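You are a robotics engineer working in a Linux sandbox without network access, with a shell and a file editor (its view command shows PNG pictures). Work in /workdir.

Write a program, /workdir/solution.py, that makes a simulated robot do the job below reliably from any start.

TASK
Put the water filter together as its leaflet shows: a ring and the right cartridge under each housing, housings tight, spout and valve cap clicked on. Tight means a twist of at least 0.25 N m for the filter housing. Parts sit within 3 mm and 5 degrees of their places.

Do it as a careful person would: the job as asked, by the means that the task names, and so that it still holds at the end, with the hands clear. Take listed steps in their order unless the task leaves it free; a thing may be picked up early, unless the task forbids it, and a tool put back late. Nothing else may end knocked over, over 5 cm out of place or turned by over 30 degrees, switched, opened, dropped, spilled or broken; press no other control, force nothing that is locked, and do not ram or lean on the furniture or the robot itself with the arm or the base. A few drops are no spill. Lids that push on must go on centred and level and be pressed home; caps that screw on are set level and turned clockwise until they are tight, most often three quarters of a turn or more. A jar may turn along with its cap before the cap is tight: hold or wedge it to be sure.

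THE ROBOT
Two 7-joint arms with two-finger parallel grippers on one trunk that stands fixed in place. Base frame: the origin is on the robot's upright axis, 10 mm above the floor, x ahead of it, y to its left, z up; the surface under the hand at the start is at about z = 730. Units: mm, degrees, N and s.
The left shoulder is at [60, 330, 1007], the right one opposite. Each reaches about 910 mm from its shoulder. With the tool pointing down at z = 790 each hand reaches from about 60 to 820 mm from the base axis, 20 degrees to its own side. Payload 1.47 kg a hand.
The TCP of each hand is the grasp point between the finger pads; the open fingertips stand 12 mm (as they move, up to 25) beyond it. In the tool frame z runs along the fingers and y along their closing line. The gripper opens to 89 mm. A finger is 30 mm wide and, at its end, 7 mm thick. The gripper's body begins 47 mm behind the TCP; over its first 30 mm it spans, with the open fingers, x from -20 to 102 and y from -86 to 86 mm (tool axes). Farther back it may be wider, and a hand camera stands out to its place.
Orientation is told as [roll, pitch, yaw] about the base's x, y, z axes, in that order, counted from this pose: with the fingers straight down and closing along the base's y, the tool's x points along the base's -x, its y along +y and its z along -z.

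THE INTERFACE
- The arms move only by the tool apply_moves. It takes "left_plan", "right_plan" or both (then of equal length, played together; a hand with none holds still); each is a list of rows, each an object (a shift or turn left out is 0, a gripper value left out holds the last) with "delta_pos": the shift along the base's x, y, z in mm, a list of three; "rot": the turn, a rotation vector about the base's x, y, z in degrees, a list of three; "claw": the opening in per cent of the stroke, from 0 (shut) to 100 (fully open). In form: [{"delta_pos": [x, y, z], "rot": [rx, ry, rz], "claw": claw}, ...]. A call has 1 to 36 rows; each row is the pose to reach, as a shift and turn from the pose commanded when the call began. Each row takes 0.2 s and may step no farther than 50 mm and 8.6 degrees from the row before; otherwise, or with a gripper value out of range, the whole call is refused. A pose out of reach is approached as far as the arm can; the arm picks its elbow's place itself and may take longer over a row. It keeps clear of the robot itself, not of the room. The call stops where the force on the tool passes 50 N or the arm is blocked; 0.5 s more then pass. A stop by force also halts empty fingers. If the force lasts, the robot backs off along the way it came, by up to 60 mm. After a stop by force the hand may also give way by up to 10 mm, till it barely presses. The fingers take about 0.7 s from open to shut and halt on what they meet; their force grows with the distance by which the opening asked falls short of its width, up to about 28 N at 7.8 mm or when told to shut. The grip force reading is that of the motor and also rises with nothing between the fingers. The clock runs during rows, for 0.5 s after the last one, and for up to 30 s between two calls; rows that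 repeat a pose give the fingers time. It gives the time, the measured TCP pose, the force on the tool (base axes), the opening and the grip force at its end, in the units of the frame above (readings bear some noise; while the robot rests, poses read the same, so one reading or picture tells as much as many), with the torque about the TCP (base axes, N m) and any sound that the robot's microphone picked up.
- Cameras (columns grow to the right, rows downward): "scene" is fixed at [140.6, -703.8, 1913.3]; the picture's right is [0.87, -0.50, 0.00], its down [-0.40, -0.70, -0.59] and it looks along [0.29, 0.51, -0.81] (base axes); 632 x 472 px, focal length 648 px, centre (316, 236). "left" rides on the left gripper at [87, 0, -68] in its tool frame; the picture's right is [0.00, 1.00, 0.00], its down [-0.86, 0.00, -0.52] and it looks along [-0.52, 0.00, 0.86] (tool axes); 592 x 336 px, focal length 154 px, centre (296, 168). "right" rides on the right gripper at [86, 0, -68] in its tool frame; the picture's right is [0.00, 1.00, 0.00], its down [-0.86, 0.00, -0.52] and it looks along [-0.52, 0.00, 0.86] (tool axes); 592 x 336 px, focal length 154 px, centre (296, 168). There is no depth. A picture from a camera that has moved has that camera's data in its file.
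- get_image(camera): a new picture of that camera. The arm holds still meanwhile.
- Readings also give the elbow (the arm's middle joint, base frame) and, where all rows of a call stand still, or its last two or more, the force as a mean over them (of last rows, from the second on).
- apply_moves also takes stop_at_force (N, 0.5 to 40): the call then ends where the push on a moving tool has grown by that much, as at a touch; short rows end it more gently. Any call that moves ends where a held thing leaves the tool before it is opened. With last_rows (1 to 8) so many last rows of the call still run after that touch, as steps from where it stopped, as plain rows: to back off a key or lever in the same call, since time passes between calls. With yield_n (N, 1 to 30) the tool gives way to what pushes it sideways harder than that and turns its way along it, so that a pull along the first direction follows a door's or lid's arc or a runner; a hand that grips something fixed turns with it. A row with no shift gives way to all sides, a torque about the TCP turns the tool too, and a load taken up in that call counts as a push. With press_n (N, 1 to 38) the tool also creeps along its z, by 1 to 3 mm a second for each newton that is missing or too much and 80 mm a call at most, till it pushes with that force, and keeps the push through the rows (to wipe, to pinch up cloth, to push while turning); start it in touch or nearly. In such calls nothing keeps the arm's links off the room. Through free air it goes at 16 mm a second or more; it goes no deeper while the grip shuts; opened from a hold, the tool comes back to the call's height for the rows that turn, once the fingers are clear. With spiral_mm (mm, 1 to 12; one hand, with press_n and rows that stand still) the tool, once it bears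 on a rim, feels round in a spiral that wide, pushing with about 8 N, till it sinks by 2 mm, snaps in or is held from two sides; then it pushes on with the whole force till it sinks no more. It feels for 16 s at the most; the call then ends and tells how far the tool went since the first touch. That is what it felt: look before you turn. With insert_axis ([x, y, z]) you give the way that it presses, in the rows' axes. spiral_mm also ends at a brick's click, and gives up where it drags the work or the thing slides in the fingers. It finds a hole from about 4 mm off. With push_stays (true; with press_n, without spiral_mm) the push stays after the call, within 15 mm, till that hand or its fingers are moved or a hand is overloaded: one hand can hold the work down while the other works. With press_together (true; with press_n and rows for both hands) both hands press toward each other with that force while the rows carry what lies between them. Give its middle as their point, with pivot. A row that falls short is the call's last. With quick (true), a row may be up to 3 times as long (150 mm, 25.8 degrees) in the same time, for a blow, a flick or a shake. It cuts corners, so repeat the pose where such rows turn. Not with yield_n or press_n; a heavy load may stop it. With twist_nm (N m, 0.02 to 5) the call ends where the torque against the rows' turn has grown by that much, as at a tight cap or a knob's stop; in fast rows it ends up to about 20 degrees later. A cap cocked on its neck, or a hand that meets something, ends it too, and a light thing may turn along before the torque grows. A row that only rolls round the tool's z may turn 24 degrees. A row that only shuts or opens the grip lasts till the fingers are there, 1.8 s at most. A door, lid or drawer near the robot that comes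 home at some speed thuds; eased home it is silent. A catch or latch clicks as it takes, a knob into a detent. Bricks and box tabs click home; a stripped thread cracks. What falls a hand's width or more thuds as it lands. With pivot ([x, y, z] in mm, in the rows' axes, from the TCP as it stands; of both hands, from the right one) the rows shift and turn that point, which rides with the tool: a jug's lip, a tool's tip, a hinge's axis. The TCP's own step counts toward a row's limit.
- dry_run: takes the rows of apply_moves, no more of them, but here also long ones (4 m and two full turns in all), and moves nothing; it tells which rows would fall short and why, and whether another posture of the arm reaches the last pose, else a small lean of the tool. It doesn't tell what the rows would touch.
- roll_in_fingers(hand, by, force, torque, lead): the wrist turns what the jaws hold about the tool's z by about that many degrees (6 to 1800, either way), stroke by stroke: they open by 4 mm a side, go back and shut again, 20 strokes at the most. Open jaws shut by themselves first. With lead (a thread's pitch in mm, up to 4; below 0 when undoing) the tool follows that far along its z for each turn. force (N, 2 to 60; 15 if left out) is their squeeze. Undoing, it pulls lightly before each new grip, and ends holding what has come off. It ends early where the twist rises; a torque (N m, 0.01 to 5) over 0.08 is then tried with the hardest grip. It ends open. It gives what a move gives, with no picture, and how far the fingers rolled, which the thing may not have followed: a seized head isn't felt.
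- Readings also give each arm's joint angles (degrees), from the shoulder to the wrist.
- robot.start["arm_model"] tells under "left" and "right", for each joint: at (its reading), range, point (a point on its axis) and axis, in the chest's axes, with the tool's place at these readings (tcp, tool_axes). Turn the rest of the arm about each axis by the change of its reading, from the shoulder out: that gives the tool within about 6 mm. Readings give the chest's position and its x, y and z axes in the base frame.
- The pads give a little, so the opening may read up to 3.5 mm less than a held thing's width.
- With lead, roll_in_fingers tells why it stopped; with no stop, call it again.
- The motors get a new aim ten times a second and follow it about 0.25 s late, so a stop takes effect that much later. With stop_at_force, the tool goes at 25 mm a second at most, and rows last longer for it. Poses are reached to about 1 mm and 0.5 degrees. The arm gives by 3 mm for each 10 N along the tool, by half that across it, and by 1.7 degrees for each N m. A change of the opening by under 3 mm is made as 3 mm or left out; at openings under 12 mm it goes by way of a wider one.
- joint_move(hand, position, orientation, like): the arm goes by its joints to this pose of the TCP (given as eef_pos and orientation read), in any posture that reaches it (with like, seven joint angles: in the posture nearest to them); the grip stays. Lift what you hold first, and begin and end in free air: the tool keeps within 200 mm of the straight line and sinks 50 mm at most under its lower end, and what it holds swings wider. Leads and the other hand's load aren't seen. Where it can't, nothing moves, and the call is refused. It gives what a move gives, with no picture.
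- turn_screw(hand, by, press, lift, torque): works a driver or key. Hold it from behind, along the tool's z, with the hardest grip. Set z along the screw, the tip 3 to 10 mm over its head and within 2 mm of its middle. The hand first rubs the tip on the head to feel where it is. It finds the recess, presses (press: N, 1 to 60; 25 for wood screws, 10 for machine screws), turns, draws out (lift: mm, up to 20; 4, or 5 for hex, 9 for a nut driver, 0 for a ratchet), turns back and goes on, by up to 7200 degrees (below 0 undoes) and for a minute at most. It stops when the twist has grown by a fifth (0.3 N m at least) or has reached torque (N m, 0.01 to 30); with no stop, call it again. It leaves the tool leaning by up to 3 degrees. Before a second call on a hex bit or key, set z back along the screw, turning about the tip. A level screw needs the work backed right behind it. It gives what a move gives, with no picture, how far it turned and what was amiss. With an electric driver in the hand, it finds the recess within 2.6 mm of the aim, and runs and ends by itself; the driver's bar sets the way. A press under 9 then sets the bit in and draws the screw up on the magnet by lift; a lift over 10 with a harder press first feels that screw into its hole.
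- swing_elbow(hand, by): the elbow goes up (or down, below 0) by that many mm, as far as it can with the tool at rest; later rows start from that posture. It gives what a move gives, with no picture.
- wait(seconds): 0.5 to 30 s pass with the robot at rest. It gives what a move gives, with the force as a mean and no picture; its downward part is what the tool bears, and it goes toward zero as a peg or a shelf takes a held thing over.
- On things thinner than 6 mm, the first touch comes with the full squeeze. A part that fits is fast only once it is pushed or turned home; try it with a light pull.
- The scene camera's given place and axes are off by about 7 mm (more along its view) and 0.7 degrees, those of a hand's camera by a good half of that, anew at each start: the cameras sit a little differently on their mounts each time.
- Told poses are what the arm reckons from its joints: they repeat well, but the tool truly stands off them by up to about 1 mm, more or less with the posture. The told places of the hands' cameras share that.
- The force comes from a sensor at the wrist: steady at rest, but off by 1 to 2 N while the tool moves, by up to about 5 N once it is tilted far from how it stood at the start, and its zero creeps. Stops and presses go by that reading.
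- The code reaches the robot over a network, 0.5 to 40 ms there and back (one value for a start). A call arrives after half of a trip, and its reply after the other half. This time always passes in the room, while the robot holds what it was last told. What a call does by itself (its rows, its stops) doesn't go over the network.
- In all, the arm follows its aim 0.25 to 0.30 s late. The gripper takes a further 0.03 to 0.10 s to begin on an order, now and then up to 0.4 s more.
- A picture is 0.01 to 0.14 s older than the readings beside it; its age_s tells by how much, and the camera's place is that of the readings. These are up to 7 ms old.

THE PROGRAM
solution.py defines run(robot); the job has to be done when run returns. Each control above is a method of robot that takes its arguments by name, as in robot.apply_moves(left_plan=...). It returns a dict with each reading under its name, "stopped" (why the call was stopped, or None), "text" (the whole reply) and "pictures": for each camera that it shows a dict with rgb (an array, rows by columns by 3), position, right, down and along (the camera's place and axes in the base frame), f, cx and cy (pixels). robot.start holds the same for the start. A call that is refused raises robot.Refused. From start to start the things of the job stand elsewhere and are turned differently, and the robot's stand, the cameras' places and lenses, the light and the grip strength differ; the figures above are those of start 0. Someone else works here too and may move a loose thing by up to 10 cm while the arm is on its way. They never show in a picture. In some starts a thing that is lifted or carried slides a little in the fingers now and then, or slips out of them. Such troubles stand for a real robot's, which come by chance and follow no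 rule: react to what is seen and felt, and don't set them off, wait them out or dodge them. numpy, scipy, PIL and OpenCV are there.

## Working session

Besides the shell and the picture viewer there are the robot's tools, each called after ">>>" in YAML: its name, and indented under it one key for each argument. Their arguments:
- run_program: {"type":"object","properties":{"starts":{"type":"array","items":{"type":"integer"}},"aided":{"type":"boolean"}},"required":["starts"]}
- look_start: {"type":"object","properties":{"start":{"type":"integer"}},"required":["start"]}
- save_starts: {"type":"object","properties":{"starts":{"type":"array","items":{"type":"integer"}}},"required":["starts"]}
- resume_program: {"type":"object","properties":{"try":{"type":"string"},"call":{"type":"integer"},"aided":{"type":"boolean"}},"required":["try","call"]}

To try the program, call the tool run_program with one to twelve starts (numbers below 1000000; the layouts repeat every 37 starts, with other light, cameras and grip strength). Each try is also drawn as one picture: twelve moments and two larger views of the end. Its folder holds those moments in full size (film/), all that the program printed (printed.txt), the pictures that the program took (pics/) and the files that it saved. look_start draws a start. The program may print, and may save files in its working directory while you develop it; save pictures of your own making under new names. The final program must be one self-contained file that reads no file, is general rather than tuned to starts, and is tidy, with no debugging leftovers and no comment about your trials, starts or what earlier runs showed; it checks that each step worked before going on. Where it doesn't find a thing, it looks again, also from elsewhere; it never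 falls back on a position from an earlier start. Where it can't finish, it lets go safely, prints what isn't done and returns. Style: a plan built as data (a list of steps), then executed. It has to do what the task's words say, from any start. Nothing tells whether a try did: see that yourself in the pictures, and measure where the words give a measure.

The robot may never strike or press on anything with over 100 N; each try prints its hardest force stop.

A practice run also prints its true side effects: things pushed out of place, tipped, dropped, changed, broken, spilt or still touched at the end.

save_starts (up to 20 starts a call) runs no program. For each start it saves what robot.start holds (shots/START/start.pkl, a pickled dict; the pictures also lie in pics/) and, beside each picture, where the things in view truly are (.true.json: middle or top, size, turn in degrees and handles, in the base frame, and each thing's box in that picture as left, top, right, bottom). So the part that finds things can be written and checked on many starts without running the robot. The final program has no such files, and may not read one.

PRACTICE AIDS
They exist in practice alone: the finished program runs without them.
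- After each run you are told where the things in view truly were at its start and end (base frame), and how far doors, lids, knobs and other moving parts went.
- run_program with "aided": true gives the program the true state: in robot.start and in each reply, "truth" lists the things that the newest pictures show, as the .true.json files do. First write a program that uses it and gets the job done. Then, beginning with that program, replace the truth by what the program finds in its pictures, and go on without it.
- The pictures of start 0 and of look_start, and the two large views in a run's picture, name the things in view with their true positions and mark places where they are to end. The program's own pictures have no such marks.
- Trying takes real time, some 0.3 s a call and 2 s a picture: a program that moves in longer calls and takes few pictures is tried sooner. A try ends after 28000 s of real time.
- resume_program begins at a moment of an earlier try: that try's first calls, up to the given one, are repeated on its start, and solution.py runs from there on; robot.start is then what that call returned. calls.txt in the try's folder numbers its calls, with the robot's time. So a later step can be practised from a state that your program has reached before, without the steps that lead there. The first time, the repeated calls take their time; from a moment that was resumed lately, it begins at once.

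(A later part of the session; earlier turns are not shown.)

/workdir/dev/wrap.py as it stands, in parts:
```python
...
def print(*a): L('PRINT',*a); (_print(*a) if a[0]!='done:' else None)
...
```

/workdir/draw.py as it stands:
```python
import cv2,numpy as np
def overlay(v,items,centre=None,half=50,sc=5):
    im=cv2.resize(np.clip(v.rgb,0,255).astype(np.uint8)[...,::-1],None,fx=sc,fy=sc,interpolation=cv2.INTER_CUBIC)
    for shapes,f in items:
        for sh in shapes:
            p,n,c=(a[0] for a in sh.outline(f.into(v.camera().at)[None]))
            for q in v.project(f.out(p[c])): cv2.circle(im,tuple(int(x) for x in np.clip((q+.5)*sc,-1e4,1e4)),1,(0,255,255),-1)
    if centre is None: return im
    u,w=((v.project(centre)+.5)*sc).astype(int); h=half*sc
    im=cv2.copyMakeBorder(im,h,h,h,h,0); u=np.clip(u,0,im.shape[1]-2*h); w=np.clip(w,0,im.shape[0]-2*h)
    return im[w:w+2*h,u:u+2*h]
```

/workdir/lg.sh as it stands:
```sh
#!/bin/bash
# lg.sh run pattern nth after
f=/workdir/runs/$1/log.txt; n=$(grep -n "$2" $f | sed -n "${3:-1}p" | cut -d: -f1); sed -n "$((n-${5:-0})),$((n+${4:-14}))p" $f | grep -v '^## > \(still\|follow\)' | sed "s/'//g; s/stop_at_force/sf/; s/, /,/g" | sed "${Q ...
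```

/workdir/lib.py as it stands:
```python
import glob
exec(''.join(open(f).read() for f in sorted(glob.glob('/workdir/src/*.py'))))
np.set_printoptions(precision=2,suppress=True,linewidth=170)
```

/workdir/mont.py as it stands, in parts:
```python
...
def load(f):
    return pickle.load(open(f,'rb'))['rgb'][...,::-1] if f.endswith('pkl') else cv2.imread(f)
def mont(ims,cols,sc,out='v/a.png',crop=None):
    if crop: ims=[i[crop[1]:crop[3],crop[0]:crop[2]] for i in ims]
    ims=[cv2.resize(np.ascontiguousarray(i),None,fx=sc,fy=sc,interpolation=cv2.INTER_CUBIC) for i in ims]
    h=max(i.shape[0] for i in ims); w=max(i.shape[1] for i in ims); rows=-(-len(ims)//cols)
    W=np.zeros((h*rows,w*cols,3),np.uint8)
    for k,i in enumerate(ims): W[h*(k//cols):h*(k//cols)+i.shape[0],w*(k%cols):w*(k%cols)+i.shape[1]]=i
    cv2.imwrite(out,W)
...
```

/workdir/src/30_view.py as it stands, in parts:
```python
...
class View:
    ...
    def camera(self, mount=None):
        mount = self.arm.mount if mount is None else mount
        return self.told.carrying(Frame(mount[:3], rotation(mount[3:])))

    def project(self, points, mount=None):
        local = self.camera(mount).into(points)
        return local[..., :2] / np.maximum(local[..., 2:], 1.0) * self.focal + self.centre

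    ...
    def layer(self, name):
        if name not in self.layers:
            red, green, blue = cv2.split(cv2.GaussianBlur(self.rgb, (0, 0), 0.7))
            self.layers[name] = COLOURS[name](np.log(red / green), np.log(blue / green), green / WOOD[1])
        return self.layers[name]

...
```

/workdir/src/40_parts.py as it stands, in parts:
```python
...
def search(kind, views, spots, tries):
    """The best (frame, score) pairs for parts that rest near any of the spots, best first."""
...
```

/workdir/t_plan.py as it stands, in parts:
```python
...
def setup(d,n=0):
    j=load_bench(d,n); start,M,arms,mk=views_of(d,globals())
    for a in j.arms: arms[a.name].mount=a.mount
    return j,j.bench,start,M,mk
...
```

>>> run_program:
  starts: [0,5,21,9,28,30]
  aided: true

```text
start 0: the program ran to its end; ended at 662 s after 295 calls; force stops 1, the hardest at 50 N; side effects: none; picture: runs/019_start0/film.png
truly, at the start (base frame, mm): filter base middle [576.0, -68.0, 758.0], turned 127.0 degrees; cotton cartridge middle [577.0, 177.0, 784.0], turned -26.0 degrees; carbon cartridge middle [675.0, 202.0, 784.0], turned -84.0 degrees; ceramic cartridge middle [406.0, 158.0, 776.0], turned 123.0 degrees; sealing ring middle [559.0, -335.0, 748.0], turned -86.0 degrees; sealing ring middle [649.0, -329.0, 748.0], turned -86.0 degrees; sealing ring middle [739.0, -323.0, 748.0], turned -86.0 degrees; filter housing middle [422.0, 258.0, 762.0], turned -174.0 degrees; filter housing middle [596.0, 273.0, 766.0], turned 91.0 degrees; filter housing middle [681.0, 279.0, 766.0], turned -157.0 degrees; swan-neck spout middle [707.0, -411.0, 816.0], turned -176.0 degrees; valve cap middle [474.0, -385.0, 740.0], turned -154.0 degrees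; seal board middle [652.0, -369.0, 744.0], turned -86.0 degrees; cartridge board middle [581.0, 238.0, 734.0], turned -84.0 degrees
truly, at the end (base frame, mm): filter base middle [576.0, -68.0, 758.0], turned 127.0 degrees; cotton cartridge middle [577.0, 177.0, 784.0], turned -26.0 degrees; carbon cartridge middle [675.0, 202.0, 784.0], turned -84.0 degrees; ceramic cartridge middle [406.0, 158.0, 776.0], turned 123.0 degrees; sealing ring middle [648.0, -164.0, 764.0], turned -68.0 degrees; sealing ring middle [597.0, -95.0, 764.0], turned 86.0 degrees; sealing ring middle [693.0, -230.0, 732.0], turned -72.0 degrees; filter housing middle [422.0, 258.0, 762.0], turned -174.0 degrees; filter housing middle [596.0, 273.0, 766.0], turned 91.0 degrees; filter housing middle [681.0, 279.0, 766.0], turned -157.0 degrees; swan-neck spout middle [694.0, -406.0, 815.0], turned -165.0 degrees; valve cap middle [474.0, -385.0, 740.0], turned -154.0 degrees; peg middle [639.0, 558.0, 771.0], turned -85.0 degrees; thumb nut middle [654.0, 505.0, 746.0], turned -85.0 degrees; seal board middle [642.0, -351.0, 744.0], turned -90.0 degrees; cartridge board middle [581.0, 238.0, 734.0], turned -84.0 degrees
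ring on collar 1: the sealing ring has slipped out
ring on collar 3: no sealing ring can be taken
ring on collar 3: no sealing ring can be taken
ring on collar 3: no sealing ring can be taken
ring on collar 3: no sealing ring can be taken
ring on collar 3: no sealing ring can be taken
ring on collar 3: no sealing ring can be taken
not done: ring on collar 3; valve cap clicked on; spout clicked on

start 5: the program ran to its end; ended at 790 s after 355 calls; force stops 0; side effects: none; picture: runs/019_start5/film.png
truly, at the start (base frame, mm): filter base middle [542.0, -66.0, 761.0], turned 51.0 degrees; cotton cartridge middle [553.0, 209.0, 787.0], turned -86.0 degrees; carbon cartridge middle [618.0, 209.0, 787.0], turned -1.0 degrees; ceramic cartridge middle [439.0, 199.0, 787.0], turned 92.0 degrees; sealing ring middle [498.0, -308.0, 751.0], turned -86.0 degrees; sealing ring middle [588.0, -302.0, 751.0], turned -86.0 degrees; sealing ring middle [678.0, -296.0, 751.0], turned -86.0 degrees; filter housing middle [457.0, 288.0, 789.0], turned -86.0 degrees; filter housing middle [547.0, 294.0, 789.0], turned -86.0 degrees; filter housing middle [637.0, 300.0, 789.0], turned -86.0 degrees; swan-neck spout middle [646.0, -383.0, 819.0], turned -176.0 degrees; valve cap middle [457.0, -396.0, 750.0], turned 138.0 degrees; cartridge board middle [550.0, 254.0, 737.0], turned -86.0 degrees; seal board middle [590.0, -342.0, 747.0], turned -86.0 degrees
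truly, at the end (base frame, mm): filter base middle [542.0, -66.0, 761.0], turned 51.0 degrees; cotton cartridge middle [553.0, 209.0, 787.0], turned -86.0 degrees; carbon cartridge middle [618.0, 209.0, 787.0], turned -1.0 degrees; ceramic cartridge middle [439.0, 199.0, 787.0], turned 92.0 degrees; sealing ring middle [521.0, -93.0, 767.0], turned -106.0 degrees; sealing ring middle [467.0, -158.0, 767.0], turned -88.0 degrees; sealing ring middle [594.0, -236.0, 740.0], turned -72.0 degrees; filter housing middle [457.0, 288.0, 789.0], turned -86.0 degrees; filter housing middle [547.0, 294.0, 789.0], turned -86.0 degrees; filter housing middle [637.0, 300.0, 789.0], turned -86.0 degrees; swan-neck spout middle [647.0, -394.0, 818.0], turned -161.0 degrees; valve cap middle [457.0, -396.0, 750.0], turned 138.0 degrees; seal board middle [590.0, -342.0, 747.0], turned -86.0 degrees; peg middle [637.0, 568.0, 774.0], turned -86.0 degrees; cartridge board middle [550.0, 254.0, 737.0], turned -86.0 degrees; thumb nut middle [651.0, 514.0, 748.0], turned -86.0 degrees
ring on collar 1: the sealing ring is not where it was
ring on collar 1: the right arm was stopped on its way
ring on collar 2: the sealing ring is not where it was
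ring on collar 2: the sealing ring is not where it was
ring on collar 2: the sealing ring is not where it was
ring on collar 2: the sealing ring is not where it was
ring on collar 2: the sealing ring is not where it was
ring on collar 3: the sealing ring is not where it was
ring on collar 3: the sealing ring is not where it was
ring on collar 3: the sealing ring is not where it was
ring on collar 3: the sealing ring is not where it was
ring on collar 3: the sealing ring is not where it was
ring on collar 3: no sealing ring can be taken
not done: ring on collar 3; valve cap clicked on; spout clicked on

start 21: the program ran to its end; ended at 304 s after 136 calls; force stops 0; side effects: none; picture: runs/019_start21/film.png
truly, at the start (base frame, mm): filter base middle [481.0, -139.0, 760.0], turned 51.0 degrees; cotton cartridge middle [553.0, 98.0, 786.0], turned -101.0 degrees; carbon cartridge middle [641.0, 81.0, 786.0], turned -101.0 degrees; ceramic cartridge middle [460.0, 92.0, 786.0], turned -33.0 degrees; sealing ring middle [370.0, -381.0, 750.0], turned -101.0 degrees; sealing ring middle [458.0, -398.0, 750.0], turned -101.0 degrees; sealing ring middle [547.0, -415.0, 750.0], turned -101.0 degrees; filter housing middle [480.0, 199.0, 788.0], turned -101.0 degrees; filter housing middle [569.0, 182.0, 788.0], turned -101.0 degrees; filter housing middle [657.0, 165.0, 788.0], turned -101.0 degrees; swan-neck spout middle [494.0, -491.0, 818.0], turned 169.0 degrees; valve cap middle [311.0, -446.0, 750.0], turned 114.0 degrees; cartridge board middle [561.0, 142.0, 736.0], turned -101.0 degrees; seal board middle [451.0, -437.0, 746.0], turned -101.0 degrees; filter leaflet middle [824.0, -224.0, 865.0], turned -98.0 degrees; thumb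 nut middle [722.0, 372.0, 748.0], turned -101.0 degrees
truly, at the end (base frame, mm): filter base middle [481.0, -139.0, 760.0], turned 51.0 degrees; cotton cartridge middle [553.0, 98.0, 786.0], turned -101.0 degrees; carbon cartridge middle [641.0, 81.0, 786.0], turned -101.0 degrees; ceramic cartridge middle [460.0, 92.0, 786.0], turned -33.0 degrees; sealing ring middle [370.0, -381.0, 750.0], turned -99.0 degrees; sealing ring middle [458.0, -398.0, 750.0], turned -101.0 degrees; sealing ring middle [460.0, -297.0, 734.0], turned -87.0 degrees; filter housing middle [480.0, 199.0, 788.0], turned -101.0 degrees; filter housing middle [569.0, 182.0, 788.0], turned -101.0 degrees; filter housing middle [657.0, 165.0, 788.0], turned -101.0 degrees; swan-neck spout middle [494.0, -491.0, 818.0], turned 169.0 degrees; valve cap middle [311.0, -446.0, 750.0], turned 114.0 degrees; seal board middle [451.0, -437.0, 746.0], turned -101.0 degrees; peg middle [723.0, 427.0, 773.0], turned -101.0 degrees
ring on collar 1: the sealing ring has slipped out
ring on collar 1: there is no place to look from
ring on collar 1: the sealing ring is not where it was
ring on collar 1: there is no place to look from
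not done: ring on collar 1; ring on collar 2; ring on collar 3; valve cap clicked on; spout clicked on

start 9: the program ran to its end; ended at 577 s after 261 calls; force stops 0; side effects: none; picture: runs/019_start9/film.png
truly, at the start (base frame, mm): filter base middle [580.0, -193.0, 771.0], turned -5.0 degrees; cotton cartridge middle [604.0, 124.0, 797.0], turned 75.0 degrees; carbon cartridge middle [689.0, 100.0, 797.0], turned -92.0 degrees; ceramic cartridge middle [509.0, 108.0, 797.0], turned -92.0 degrees; sealing ring middle [489.0, -397.0, 761.0], turned -92.0 degrees; sealing ring middle [579.0, -400.0, 761.0], turned -92.0 degrees; sealing ring middle [669.0, -404.0, 761.0], turned -92.0 degrees; filter housing middle [447.0, 179.0, 776.0], turned -179.0 degrees; filter housing middle [603.0, 189.0, 799.0], turned -92.0 degrees; filter housing middle [693.0, 185.0, 799.0], turned -92.0 degrees; swan-neck spout middle [628.0, -488.0, 829.0], turned 178.0 degrees; valve cap middle [455.0, -597.0, 753.0], turned 13.0 degrees; cartridge board middle [601.0, 149.0, 747.0], turned -92.0 degrees; seal board middle [577.0, -440.0, 757.0], turned -92.0 degrees
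truly, at the end (base frame, mm): filter base middle [580.0, -193.0, 771.0], turned -5.0 degrees; cotton cartridge middle [604.0, 124.0, 797.0], turned 75.0 degrees; carbon cartridge middle [689.0, 100.0, 797.0], turned -92.0 degrees; ceramic cartridge middle [509.0, 108.0, 797.0], turned -92.0 degrees; sealing ring middle [466.0, -282.0, 745.0], turned -121.0 degrees; sealing ring middle [462.0, -183.0, 777.0], turned -80.0 degrees; sealing ring middle [545.0, -189.0, 777.0], turned 1.0 degrees; filter housing middle [447.0, 179.0, 776.0], turned -179.0 degrees; filter housing middle [603.0, 189.0, 799.0], turned -92.0 degrees; filter housing middle [693.0, 185.0, 799.0], turned -92.0 degrees; swan-neck spout middle [628.0, -486.0, 829.0], turned 178.0 degrees; valve cap middle [455.0, -597.0, 753.0], turned 13.0 degrees; seal board middle [577.0, -439.0, 757.0], turned -92.0 degrees; peg middle [719.0, 455.0, 784.0], turned -92.0 degrees
ring on collar 3: the sealing ring is not where it was
ring on collar 3: no sealing ring can be taken
ring on collar 3: no sealing ring can be taken
ring on collar 3: no sealing ring can be taken
ring on collar 3: no sealing ring can be taken
not done: ring on collar 3; valve cap clicked on; spout clicked on

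start 28: the program ran to its end; ended at 623 s after 268 calls; force stops 0; side effects: none; picture: runs/019_start28/film.png
truly, at the start (base frame, mm): filter base middle [553.0, 19.0, 765.0], turned 127.0 degrees; cotton cartridge middle [495.0, 241.0, 791.0], turned 148.0 degrees; carbon cartridge middle [608.0, 260.0, 791.0], turned -90.0 degrees; ceramic cartridge middle [360.0, 227.0, 783.0], turned -167.0 degrees; sealing ring middle [437.0, -253.0, 755.0], turned -89.0 degrees; sealing ring middle [527.0, -251.0, 755.0], turned -89.0 degrees; sealing ring middle [617.0, -249.0, 755.0], turned -89.0 degrees; filter housing middle [428.0, 344.0, 793.0], turned -90.0 degrees; filter housing middle [520.0, 322.0, 773.0], turned 147.0 degrees; filter housing middle [608.0, 345.0, 793.0], turned -90.0 degrees; swan-neck spout middle [582.0, -335.0, 823.0], turned -179.0 degrees; valve cap middle [401.0, -315.0, 755.0], turned -144.0 degrees; cartridge board middle [518.0, 305.0, 741.0], turned -90.0 degrees; seal board middle [528.0, -291.0, 751.0], turned -89.0 degrees; thumb nut middle [627.0, 557.0, 753.0], turned -89.0 degrees
truly, at the end (base frame, mm): filter base middle [553.0, 19.0, 765.0], turned 127.0 degrees; cotton cartridge middle [495.0, 241.0, 791.0], turned 148.0 degrees; carbon cartridge middle [608.0, 260.0, 791.0], turned -90.0 degrees; ceramic cartridge middle [360.0, 227.0, 783.0], turned -167.0 degrees; sealing ring middle [573.0, -9.0, 771.0], turned -117.0 degrees; sealing ring middle [571.0, -163.0, 739.0], turned -41.0 degrees; sealing ring middle [625.0, -76.0, 771.0], turned -43.0 degrees; filter housing middle [428.0, 344.0, 793.0], turned -90.0 degrees; filter housing middle [520.0, 322.0, 773.0], turned 147.0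 degrees; filter housing middle [608.0, 345.0, 793.0], turned -90.0 degrees; swan-neck spout middle [582.0, -346.0, 822.0], turned -164.0 degrees; valve cap middle [401.0, -315.0, 755.0], turned -144.0 degrees; cartridge board middle [518.0, 305.0, 741.0], turned -90.0 degrees; seal board middle [528.0, -292.0, 751.0], turned -89.0 degrees; peg middle [616.0, 611.0, 778.0], turned -89.0 degrees; thumb nut middle [627.0, 557.0, 753.0], turned -89.0 degrees
ring on collar 1: the sealing ring is not where it was
ring on collar 3: no sealing ring can be taken
ring on collar 3: no sealing ring can be taken
ring on collar 3: the sealing ring is not where it was
ring on collar 3: no sealing ring can be taken
ring on collar 3: the sealing ring is not where it was
ring on collar 3: no sealing ring can be taken
not done: ring on collar 3; valve cap clicked on; spout clicked on

start 30: the program ran to its end; ended at 492 s after 208 calls; force stops 0; side effects: none; picture: runs/019_start30/film.png
truly, at the start (base frame, mm): filter base middle [530.0, -57.0, 759.0], turned -33.0 degrees; cotton cartridge middle [572.0, 244.0, 785.0], turned -90.0 degrees; carbon cartridge middle [643.0, 251.0, 785.0], turned 140.0 degrees; ceramic cartridge middle [477.0, 224.0, 785.0], turned 146.0 degrees; sealing ring middle [513.0, -300.0, 749.0], turned -93.0 degrees; sealing ring middle [603.0, -304.0, 749.0], turned -93.0 degrees; sealing ring middle [692.0, -309.0, 749.0], turned -93.0 degrees; filter housing middle [457.0, 327.0, 767.0], turned 106.0 degrees; filter housing middle [571.0, 329.0, 787.0], turned -90.0 degrees; filter housing middle [661.0, 330.0, 787.0], turned -90.0 degrees; swan-neck spout middle [651.0, -392.0, 817.0], turned 177.0 degrees; valve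 cap middle [421.0, -393.0, 741.0], turned -44.0 degrees; cartridge board middle [571.0, 289.0, 735.0], turned -90.0 degrees; seal board middle [600.0, -344.0, 745.0], turned -93.0 degrees
truly, at the end (base frame, mm): filter base middle [530.0, -57.0, 759.0], turned -33.0 degrees; cotton cartridge middle [572.0, 244.0, 785.0], turned -90.0 degrees; carbon cartridge middle [643.0, 251.0, 785.0], turned 140.0 degrees; ceramic cartridge middle [477.0, 224.0, 785.0], turned 146.0 degrees; sealing ring middle [432.0, 8.0, 765.0], turned 14.0 degrees; sealing ring middle [537.0, -173.0, 733.0], turned -82.0 degrees; sealing ring middle [590.0, -163.0, 757.0], turned -57.0 degrees; filter housing middle [457.0, 327.0, 767.0], turned 106.0 degrees; filter housing middle [571.0, 329.0, 787.0], turned -90.0 degrees; filter housing middle [661.0, 330.0, 787.0], turned -90.0 degrees; swan-neck spout middle [651.0, -392.0, 817.0], turned 177.0 degrees; valve cap middle [421.0, -393.0, 741.0], turned -44.0 degrees; cartridge board middle [571.0, 289.0, 735.0], turned -90.0 degrees; seal board middle [601.0, -344.0, 745.0], turned -93.0 degrees
ring on collar 2: no sealing ring can be taken
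ring on collar 2: no sealing ring can be taken
ring on collar 2: no sealing ring can be taken
ring on collar 2: no sealing ring can be taken
ring on collar 2: no sealing ring can be taken
not done: ring on collar 2; ring on collar 3; valve cap clicked on; spout clicked on
```

```bash
cd /workdir && export OMP_NUM_THREADS=1 && cat > t_x.py <<'E'
import sys; sys.argv=sys.argv[:1]
from t_plan import *
import draw,mont
ims=[]
for s,c in [(0,(693,-230,732)),(5,(594,-236,740)),(21,(460,-297,734)),(9,(466,-282,745)),(28,(571,-163,739)),(30,(537,-173,733))]:
  j,b,start,M,mk=setup(f'019_start{s}',-1); c=np.array(c,float)
  V=[mk(m) for m in [m for m in M if m['tag']=='overview'][-6:]]
  v=min(V,key=lambda v:np.linalg.norm(v.camera().at-c)); u=tuple(map(float,v.project(c).round()))
  ims.append(cv2.getRectSubPix(v.raw[...,::-1].copy(),(80,80),u))
  ims.append(cv2.cvtColor(cv2.getRectSubPix((v.layer('red')*255).astype(np.uint8),(80,80),u),cv2.COLOR_GRAY2BGR))
mont.mont(ims,4,4)
E
python t_x.py; W=250 Q='s/zz//' ./lg.sh 019_start0 'stops so far: 1' 1 2 8;  W=250 Q='s/zz//' ./lg.sh 019_start5 'was stopped' 1 0 8; W=200 ./lg.sh 019_start21 'no place' 1 0 5
```

```text
## < find_again (([ 645.4,-265.9, 740.3]),0.93,ERR [ 0.4 -0.9 -0.7] tilt 17.8/17)
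## > draw_out (([ 645.4,-265.9, 740.3]),Pose(at=([ 645.4,-265.9, 766.5]),turn=420,lean=0),([-20.8, 12. ,  0. ]))
158 t337 r 6  -> [644.9,-266.0,816.5] [0.1,0.1,-119.9] F[-0.2,-0.2,0.1] Tz-0.01 g59.6/0.2 q[-31,43,46,96,-36,57,-32] 
159 pic right #46
## < still_there (True,0.98,ERR [ 0.5 -0.8 -0.5] tilt 18.2/17)
160 t338 r 2  -> [645.6,-265.5,781.2] [0.0,0.0,-120.4] F[0.0,-0.3,0.3] Tz0.0 g0.0/22.9 q[-30,46,45,96,-39,54,-30] 
161 t341 r 12 {sf: 2.0} -> [646.0,-266.2,762.7] [0.0,0.0,-119.9] F[-0.2,-0.3,0.6] Tz-0.01 g0.0/22.8 q[-29,48,43,96,-40,52,-30] ["STOP 12 (right hand): force
162 t342 r 9 {press_n: 4} -> [637.3,-261.5,762.8] [0.0,-0.1,-119.8] F[-0.4,-0.2,2.1] Tz0.0 g0.0/22.3 q[-29,47,43,99,-40,51,-29] [stops so far: 1,the hardest at 50 N,STOP 5 (right hand): the force on the tool passed its limit at 50 N (the readings are
163 t344 r 5  -> [638.3,-261.7,792.5] [0.0,0.0,-119.9] F[-0.1,-0.3,0.4] Tz-0.01 g0.0/23.5 q[-30,44,45,98,-38,54,-30] [stops so far: 1,the hardest at 50 N]
## > find_again 
## > find_again 
90 t204 r 16  -> [545.7,-210.7,872.7] [0.2,-0.1,143.6] F[-0.3,-0.3,0.3] Tz-0.01 g88.8/0.1 q[-14,14,29,118,-9,50,57] 
91 pic right #29
92 t208 r 18  -> [546.1,-211.2,872.6] [-0.1,0.1,-116.1] F[-0.2,-0.4,0.1] Tz-0.01 g88.8/0.2 q[-28,17,44,118,-15,51,-40] 
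93 pic right #30
## < find_again (([ 594.1,-236. , 739. ]),0.97,ERR [ 0.1 -0.  -1. ] tilt 11.8/10)
## > pick sealing ring [ 587.3 -302.   751.4] ease 10.5 right lean 0/0 roll -31/10 goal [ 466.8 -159.   782.5]
94 t213 r 19  -> [585.1,-323.0,818.6] [-0.8,6.2,149.3] F[-4.5,-1.0,27.3] Tz-0.27 g45.1/0.1 q[-20,20,22,120,-17,36,45] 
## PRINT ring on collar 1: the right arm was stopped on its way
96 t199 l 7  -> [369.6,439.7,1037.5] [0.2,25.1,-179.9] F[0.4,0.2,0.2] Tz0.0 g88.8/0.2 
97 pic left #29
## > take_stock 
## < take_stock [(cera,[460.0,93.0,786.0],0),(carb,[642.0,82.0,786.0],0),(cott,[553.0,99.0,786.0],0),(hous,[658.0,166.0,788.0],0),(hous,[481.0,199.0,788.0],0),(hous,[569.0,182.0,788.0],0),(seal,[459.0
## > find_again 
## PRINT ring on collar 1: there is no place to look from
```

View /workdir/v/a.png

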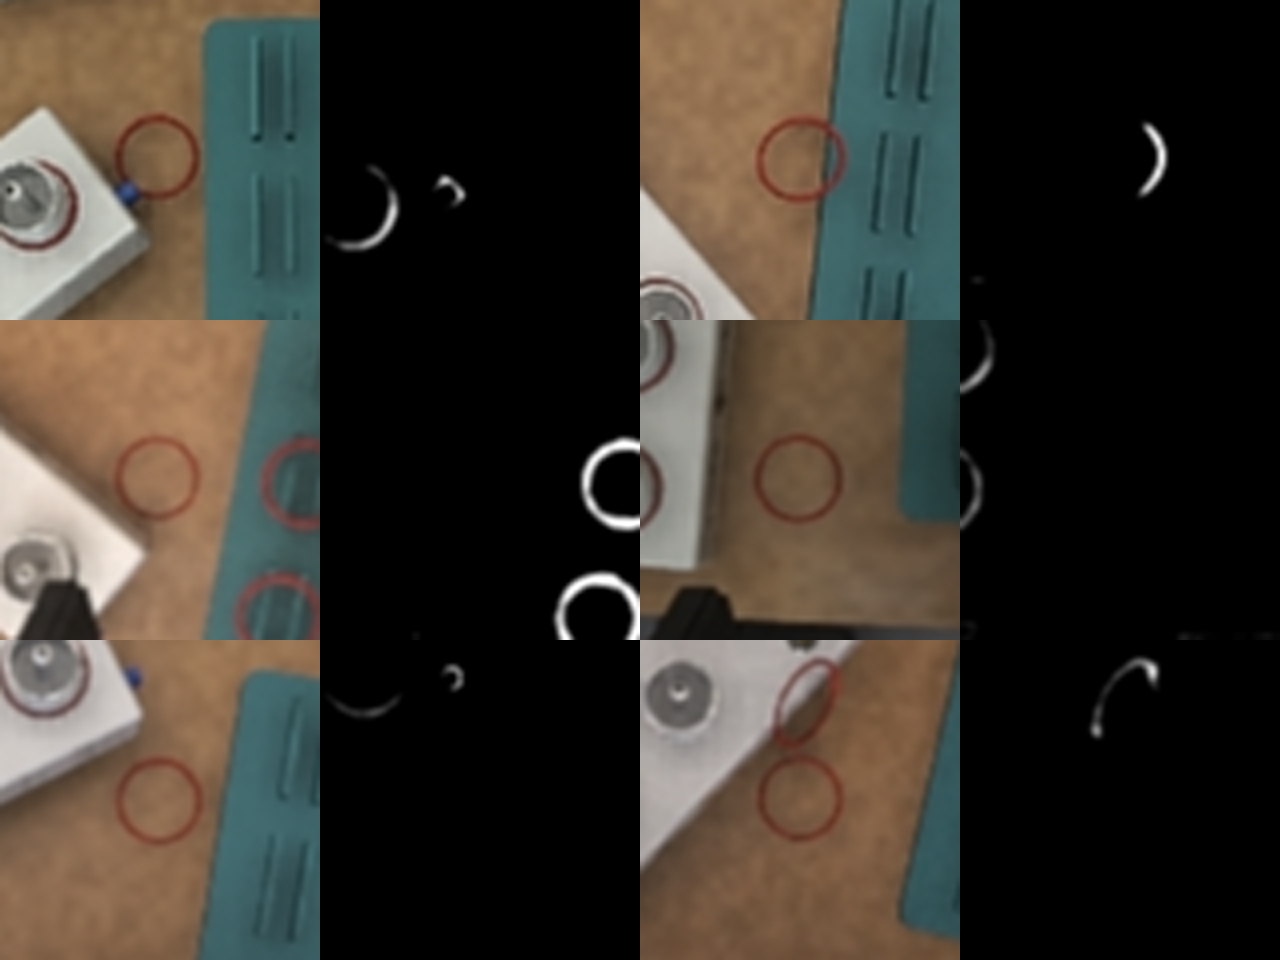

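```bash
cd /workdir && for s in 5 28 0; do grep "< take_stock" runs/019_start$s/log.txt | sed "s/\.0//g; s/'//g; s/, /,/g; s/(\(cera\|carb\|cott\|hous\|valv\)[^)]*),//g" | cut -c17-170 | head -6; echo; done; grep -n "F\[" runs/019_start28/log.txt | python -c "
import sys,re
for l in sys.stdin:
    f=eval(re.search(r'F(\[.*?\])',l)[1])
    if max(map(abs,f))>3: print(l[:150].strip())"
```

```text
[(seal,[588,-302,751],0),(seal,[678,-296,751],0),(seal,[498,-308,751],0),(spou,[681,-381,818],1)]
[(seal,[588,-302,751],0),(seal,[498,-308,751],0),(spou,[681,-381,818],1)]
[(seal,[498,-308,752],0),(seal,[587,-302,751],0),(spou,[681,-381,818],1)]
[(seal,[517,-128,775],17),(spou,[681,-382,818],1)]
[(seal,[517,-128,775],17),(spou,[681,-382,818],1)]
[(seal,[516,-128,775],17),(spou,[681,-382,818],1)]

[(seal,[438,-254,755],0),(seal,[528,-252,755],0),(seal,[617,-250,754],0),(spou,[617,-336,822],1)]
[(seal,[437,-254,755],0),(seal,[617,-250,755],0),(spou,[617,-336,822],1)]
[(seal,[438,-254,754],0),(seal,[618,-250,754],0),(spou,[617,-336,822],1)]
[(seal,[441,-250,755],0),(spou,[617,-337,822],1)]
[(spou,[617,-337,822],1)]
[(spou,[617,-337,822],1)]

[(seal,[740,-324,749],0),(seal,[560,-336,749],0),(seal,[650,-330,749],0),(spou,[743,-410,816],1)]
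[(seal,[741,-324,749],0),(seal,[650,-330,749],0),(seal,[560,-336,749],0),(spou,[743,-409,816],1)]
[(seal,[649,-330,749],0),(seal,[560,-336,749],0),(spou,[743,-409,816],1)]
[(seal,[644,-281,741],15),(spou,[743,-409,816],1)]
[(spou,[731,-397,816],1)]
[(spou,[731,-397,816],1)]
```

```bash
cd /workdir && export OMP_NUM_THREADS=1 && cat > t_x.py <<'E'
import pickle
for s in (5,28):
    st,M=pickle.load(open(f'runs/019_start{s}/meta.pkl','rb')); last=None
    for m in M:
        T=[(t['centre'],t['yaw'],t['tilt']) for t in m['truth'] if 'spout' in t['name']]
        if T and T!=last: print(s,m['n'],m['tag'],T); last=T
E
python t_x.py; W=170 ./lg.sh 019_start5 'was stopped' 1 6 1;  W=170 ./lg.sh 019_start28 '> find_again' 1 16 1
```

```text
5 8 overview [([646.0, -383.0, 819.0], -176.0, 1)]
5 99 pick [([647.0, -394.0, 818.0], -160.0, 2)]
5 106 sight_load [([647.0, -393.0, 818.0], -161.0, 2)]
5 127 overview [([647.0, -394.0, 818.0], -161.0, 2)]
28 8 overview [([582.0, -335.0, 823.0], -179.0, 1)]
28 93 pick [([582.0, -347.0, 822.0], -163.0, 2)]
28 100 sight_load [([581.0, -346.0, 822.0], -164.0, 2)]
28 151 sight_load [([582.0, -346.0, 822.0], -164.0, 2)]
94 t213 r 19  -> [585.1,-323.0,818.6] [-0.8,6.2,149.3] F[-4.5,-1.0,27.3] Tz-0.27 g45.1/0.1 
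## PRINT ring on collar 1: the right arm was stopped on its way
## > recover 
95 t215 r 6  -> [571.9,-320.7,837.7] [-0.1,0.1,149.9] F[-0.1,-0.9,-0.4] Tz-0.01 g45.1/0.0 
96 t217 r 7  -> [571.5,-320.4,1077.9] [0.0,-0.1,150.0] F[0.4,-0.2,-0.3] Tz-0.01 g45.1/0.1 
97 t219 joint r 0  -> [369.5,-440.1,1037.1] [0.0,25.0,-180.0] F[0.1,-0.8,-0.7] Tz0.06 g45.1/0.0 
## > pick sealing ring [ 587.3 -302.   751.4] ease 10.5 right lean 0/0 roll 29/10 goal [ 466.8 -159.   782.5]
98 t223 r 17  -> [599.0,-322.1,798.2] [-0.2,0.1,-150.0] F[0.2,-0.6,-0.2] Tz-0.01 g45.1/0.0 
## < take_stock [(cera,[360.0,226.0,782.0],0),(carb,[608.0,260.0,790.0],0),(cott,[495.0,241.0,790.0],0),(hous,[521.0,321.0,771.0],92),(hous,[427.0,344.0,792.0],0),(hous,[
## > find_again 
64 t148 r 20  -> [608.1,-105.0,875.9] [0.2,-0.1,152.5] F[-0.5,0.0,-0.1] Tz0.0 g88.8/0.0 
65 pic right #21
66 t152 r 18  -> [607.6,-104.9,876.4] [0.1,-0.2,-107.9] F[-0.3,0.0,0.0] Tz0.0 g88.8/0.2 
67 pic right #22
## PRINT ring on collar 1: the sealing ring is not where it was
## > recover 
68 t154 r 6  -> [607.6,-105.1,916.3] [0.1,-0.2,-108.0] F[-0.5,-0.2,-0.2] Tz-0.01 g88.8/0.1 
## > overview 
69 t158 r 16  -> [430.5,-130.6,1040.0] [-0.3,31.1,-169.8] F[-0.2,0.1,0.0] Tz-0.01 g88.8/0.1 
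70 pic right #23
71 t161 r 12  -> [479.8,-399.9,1039.9] [0.4,30.9,-179.8] F[-0.5,-0.1,-0.1] Tz0.0 g88.8/0.1 
72 t162 swing r 0 {by: 51.682359905800695} -> [479.6,-398.8,1040.2] [0.4,30.9,-179.7] F[-0.3,0.3,-0.2] Tz-0.02 g88.8/0.1 
73 pic right #24
74 t164 r 7  -> [370.1,-441.1,1036.9] [-0.2,25.0,179.7] F[-0.6,0.0,0.0] Tz0.0 g88.8/0.1 
75 t165 swing r 0 {by: 54.31833849719419} -> [370.0,-440.4,1036.4] [-0.2,25.0,179.7] F[-0.6,0.1,0.2] Tz-0.01 g88.8/0.0 
76 pic right #25
```

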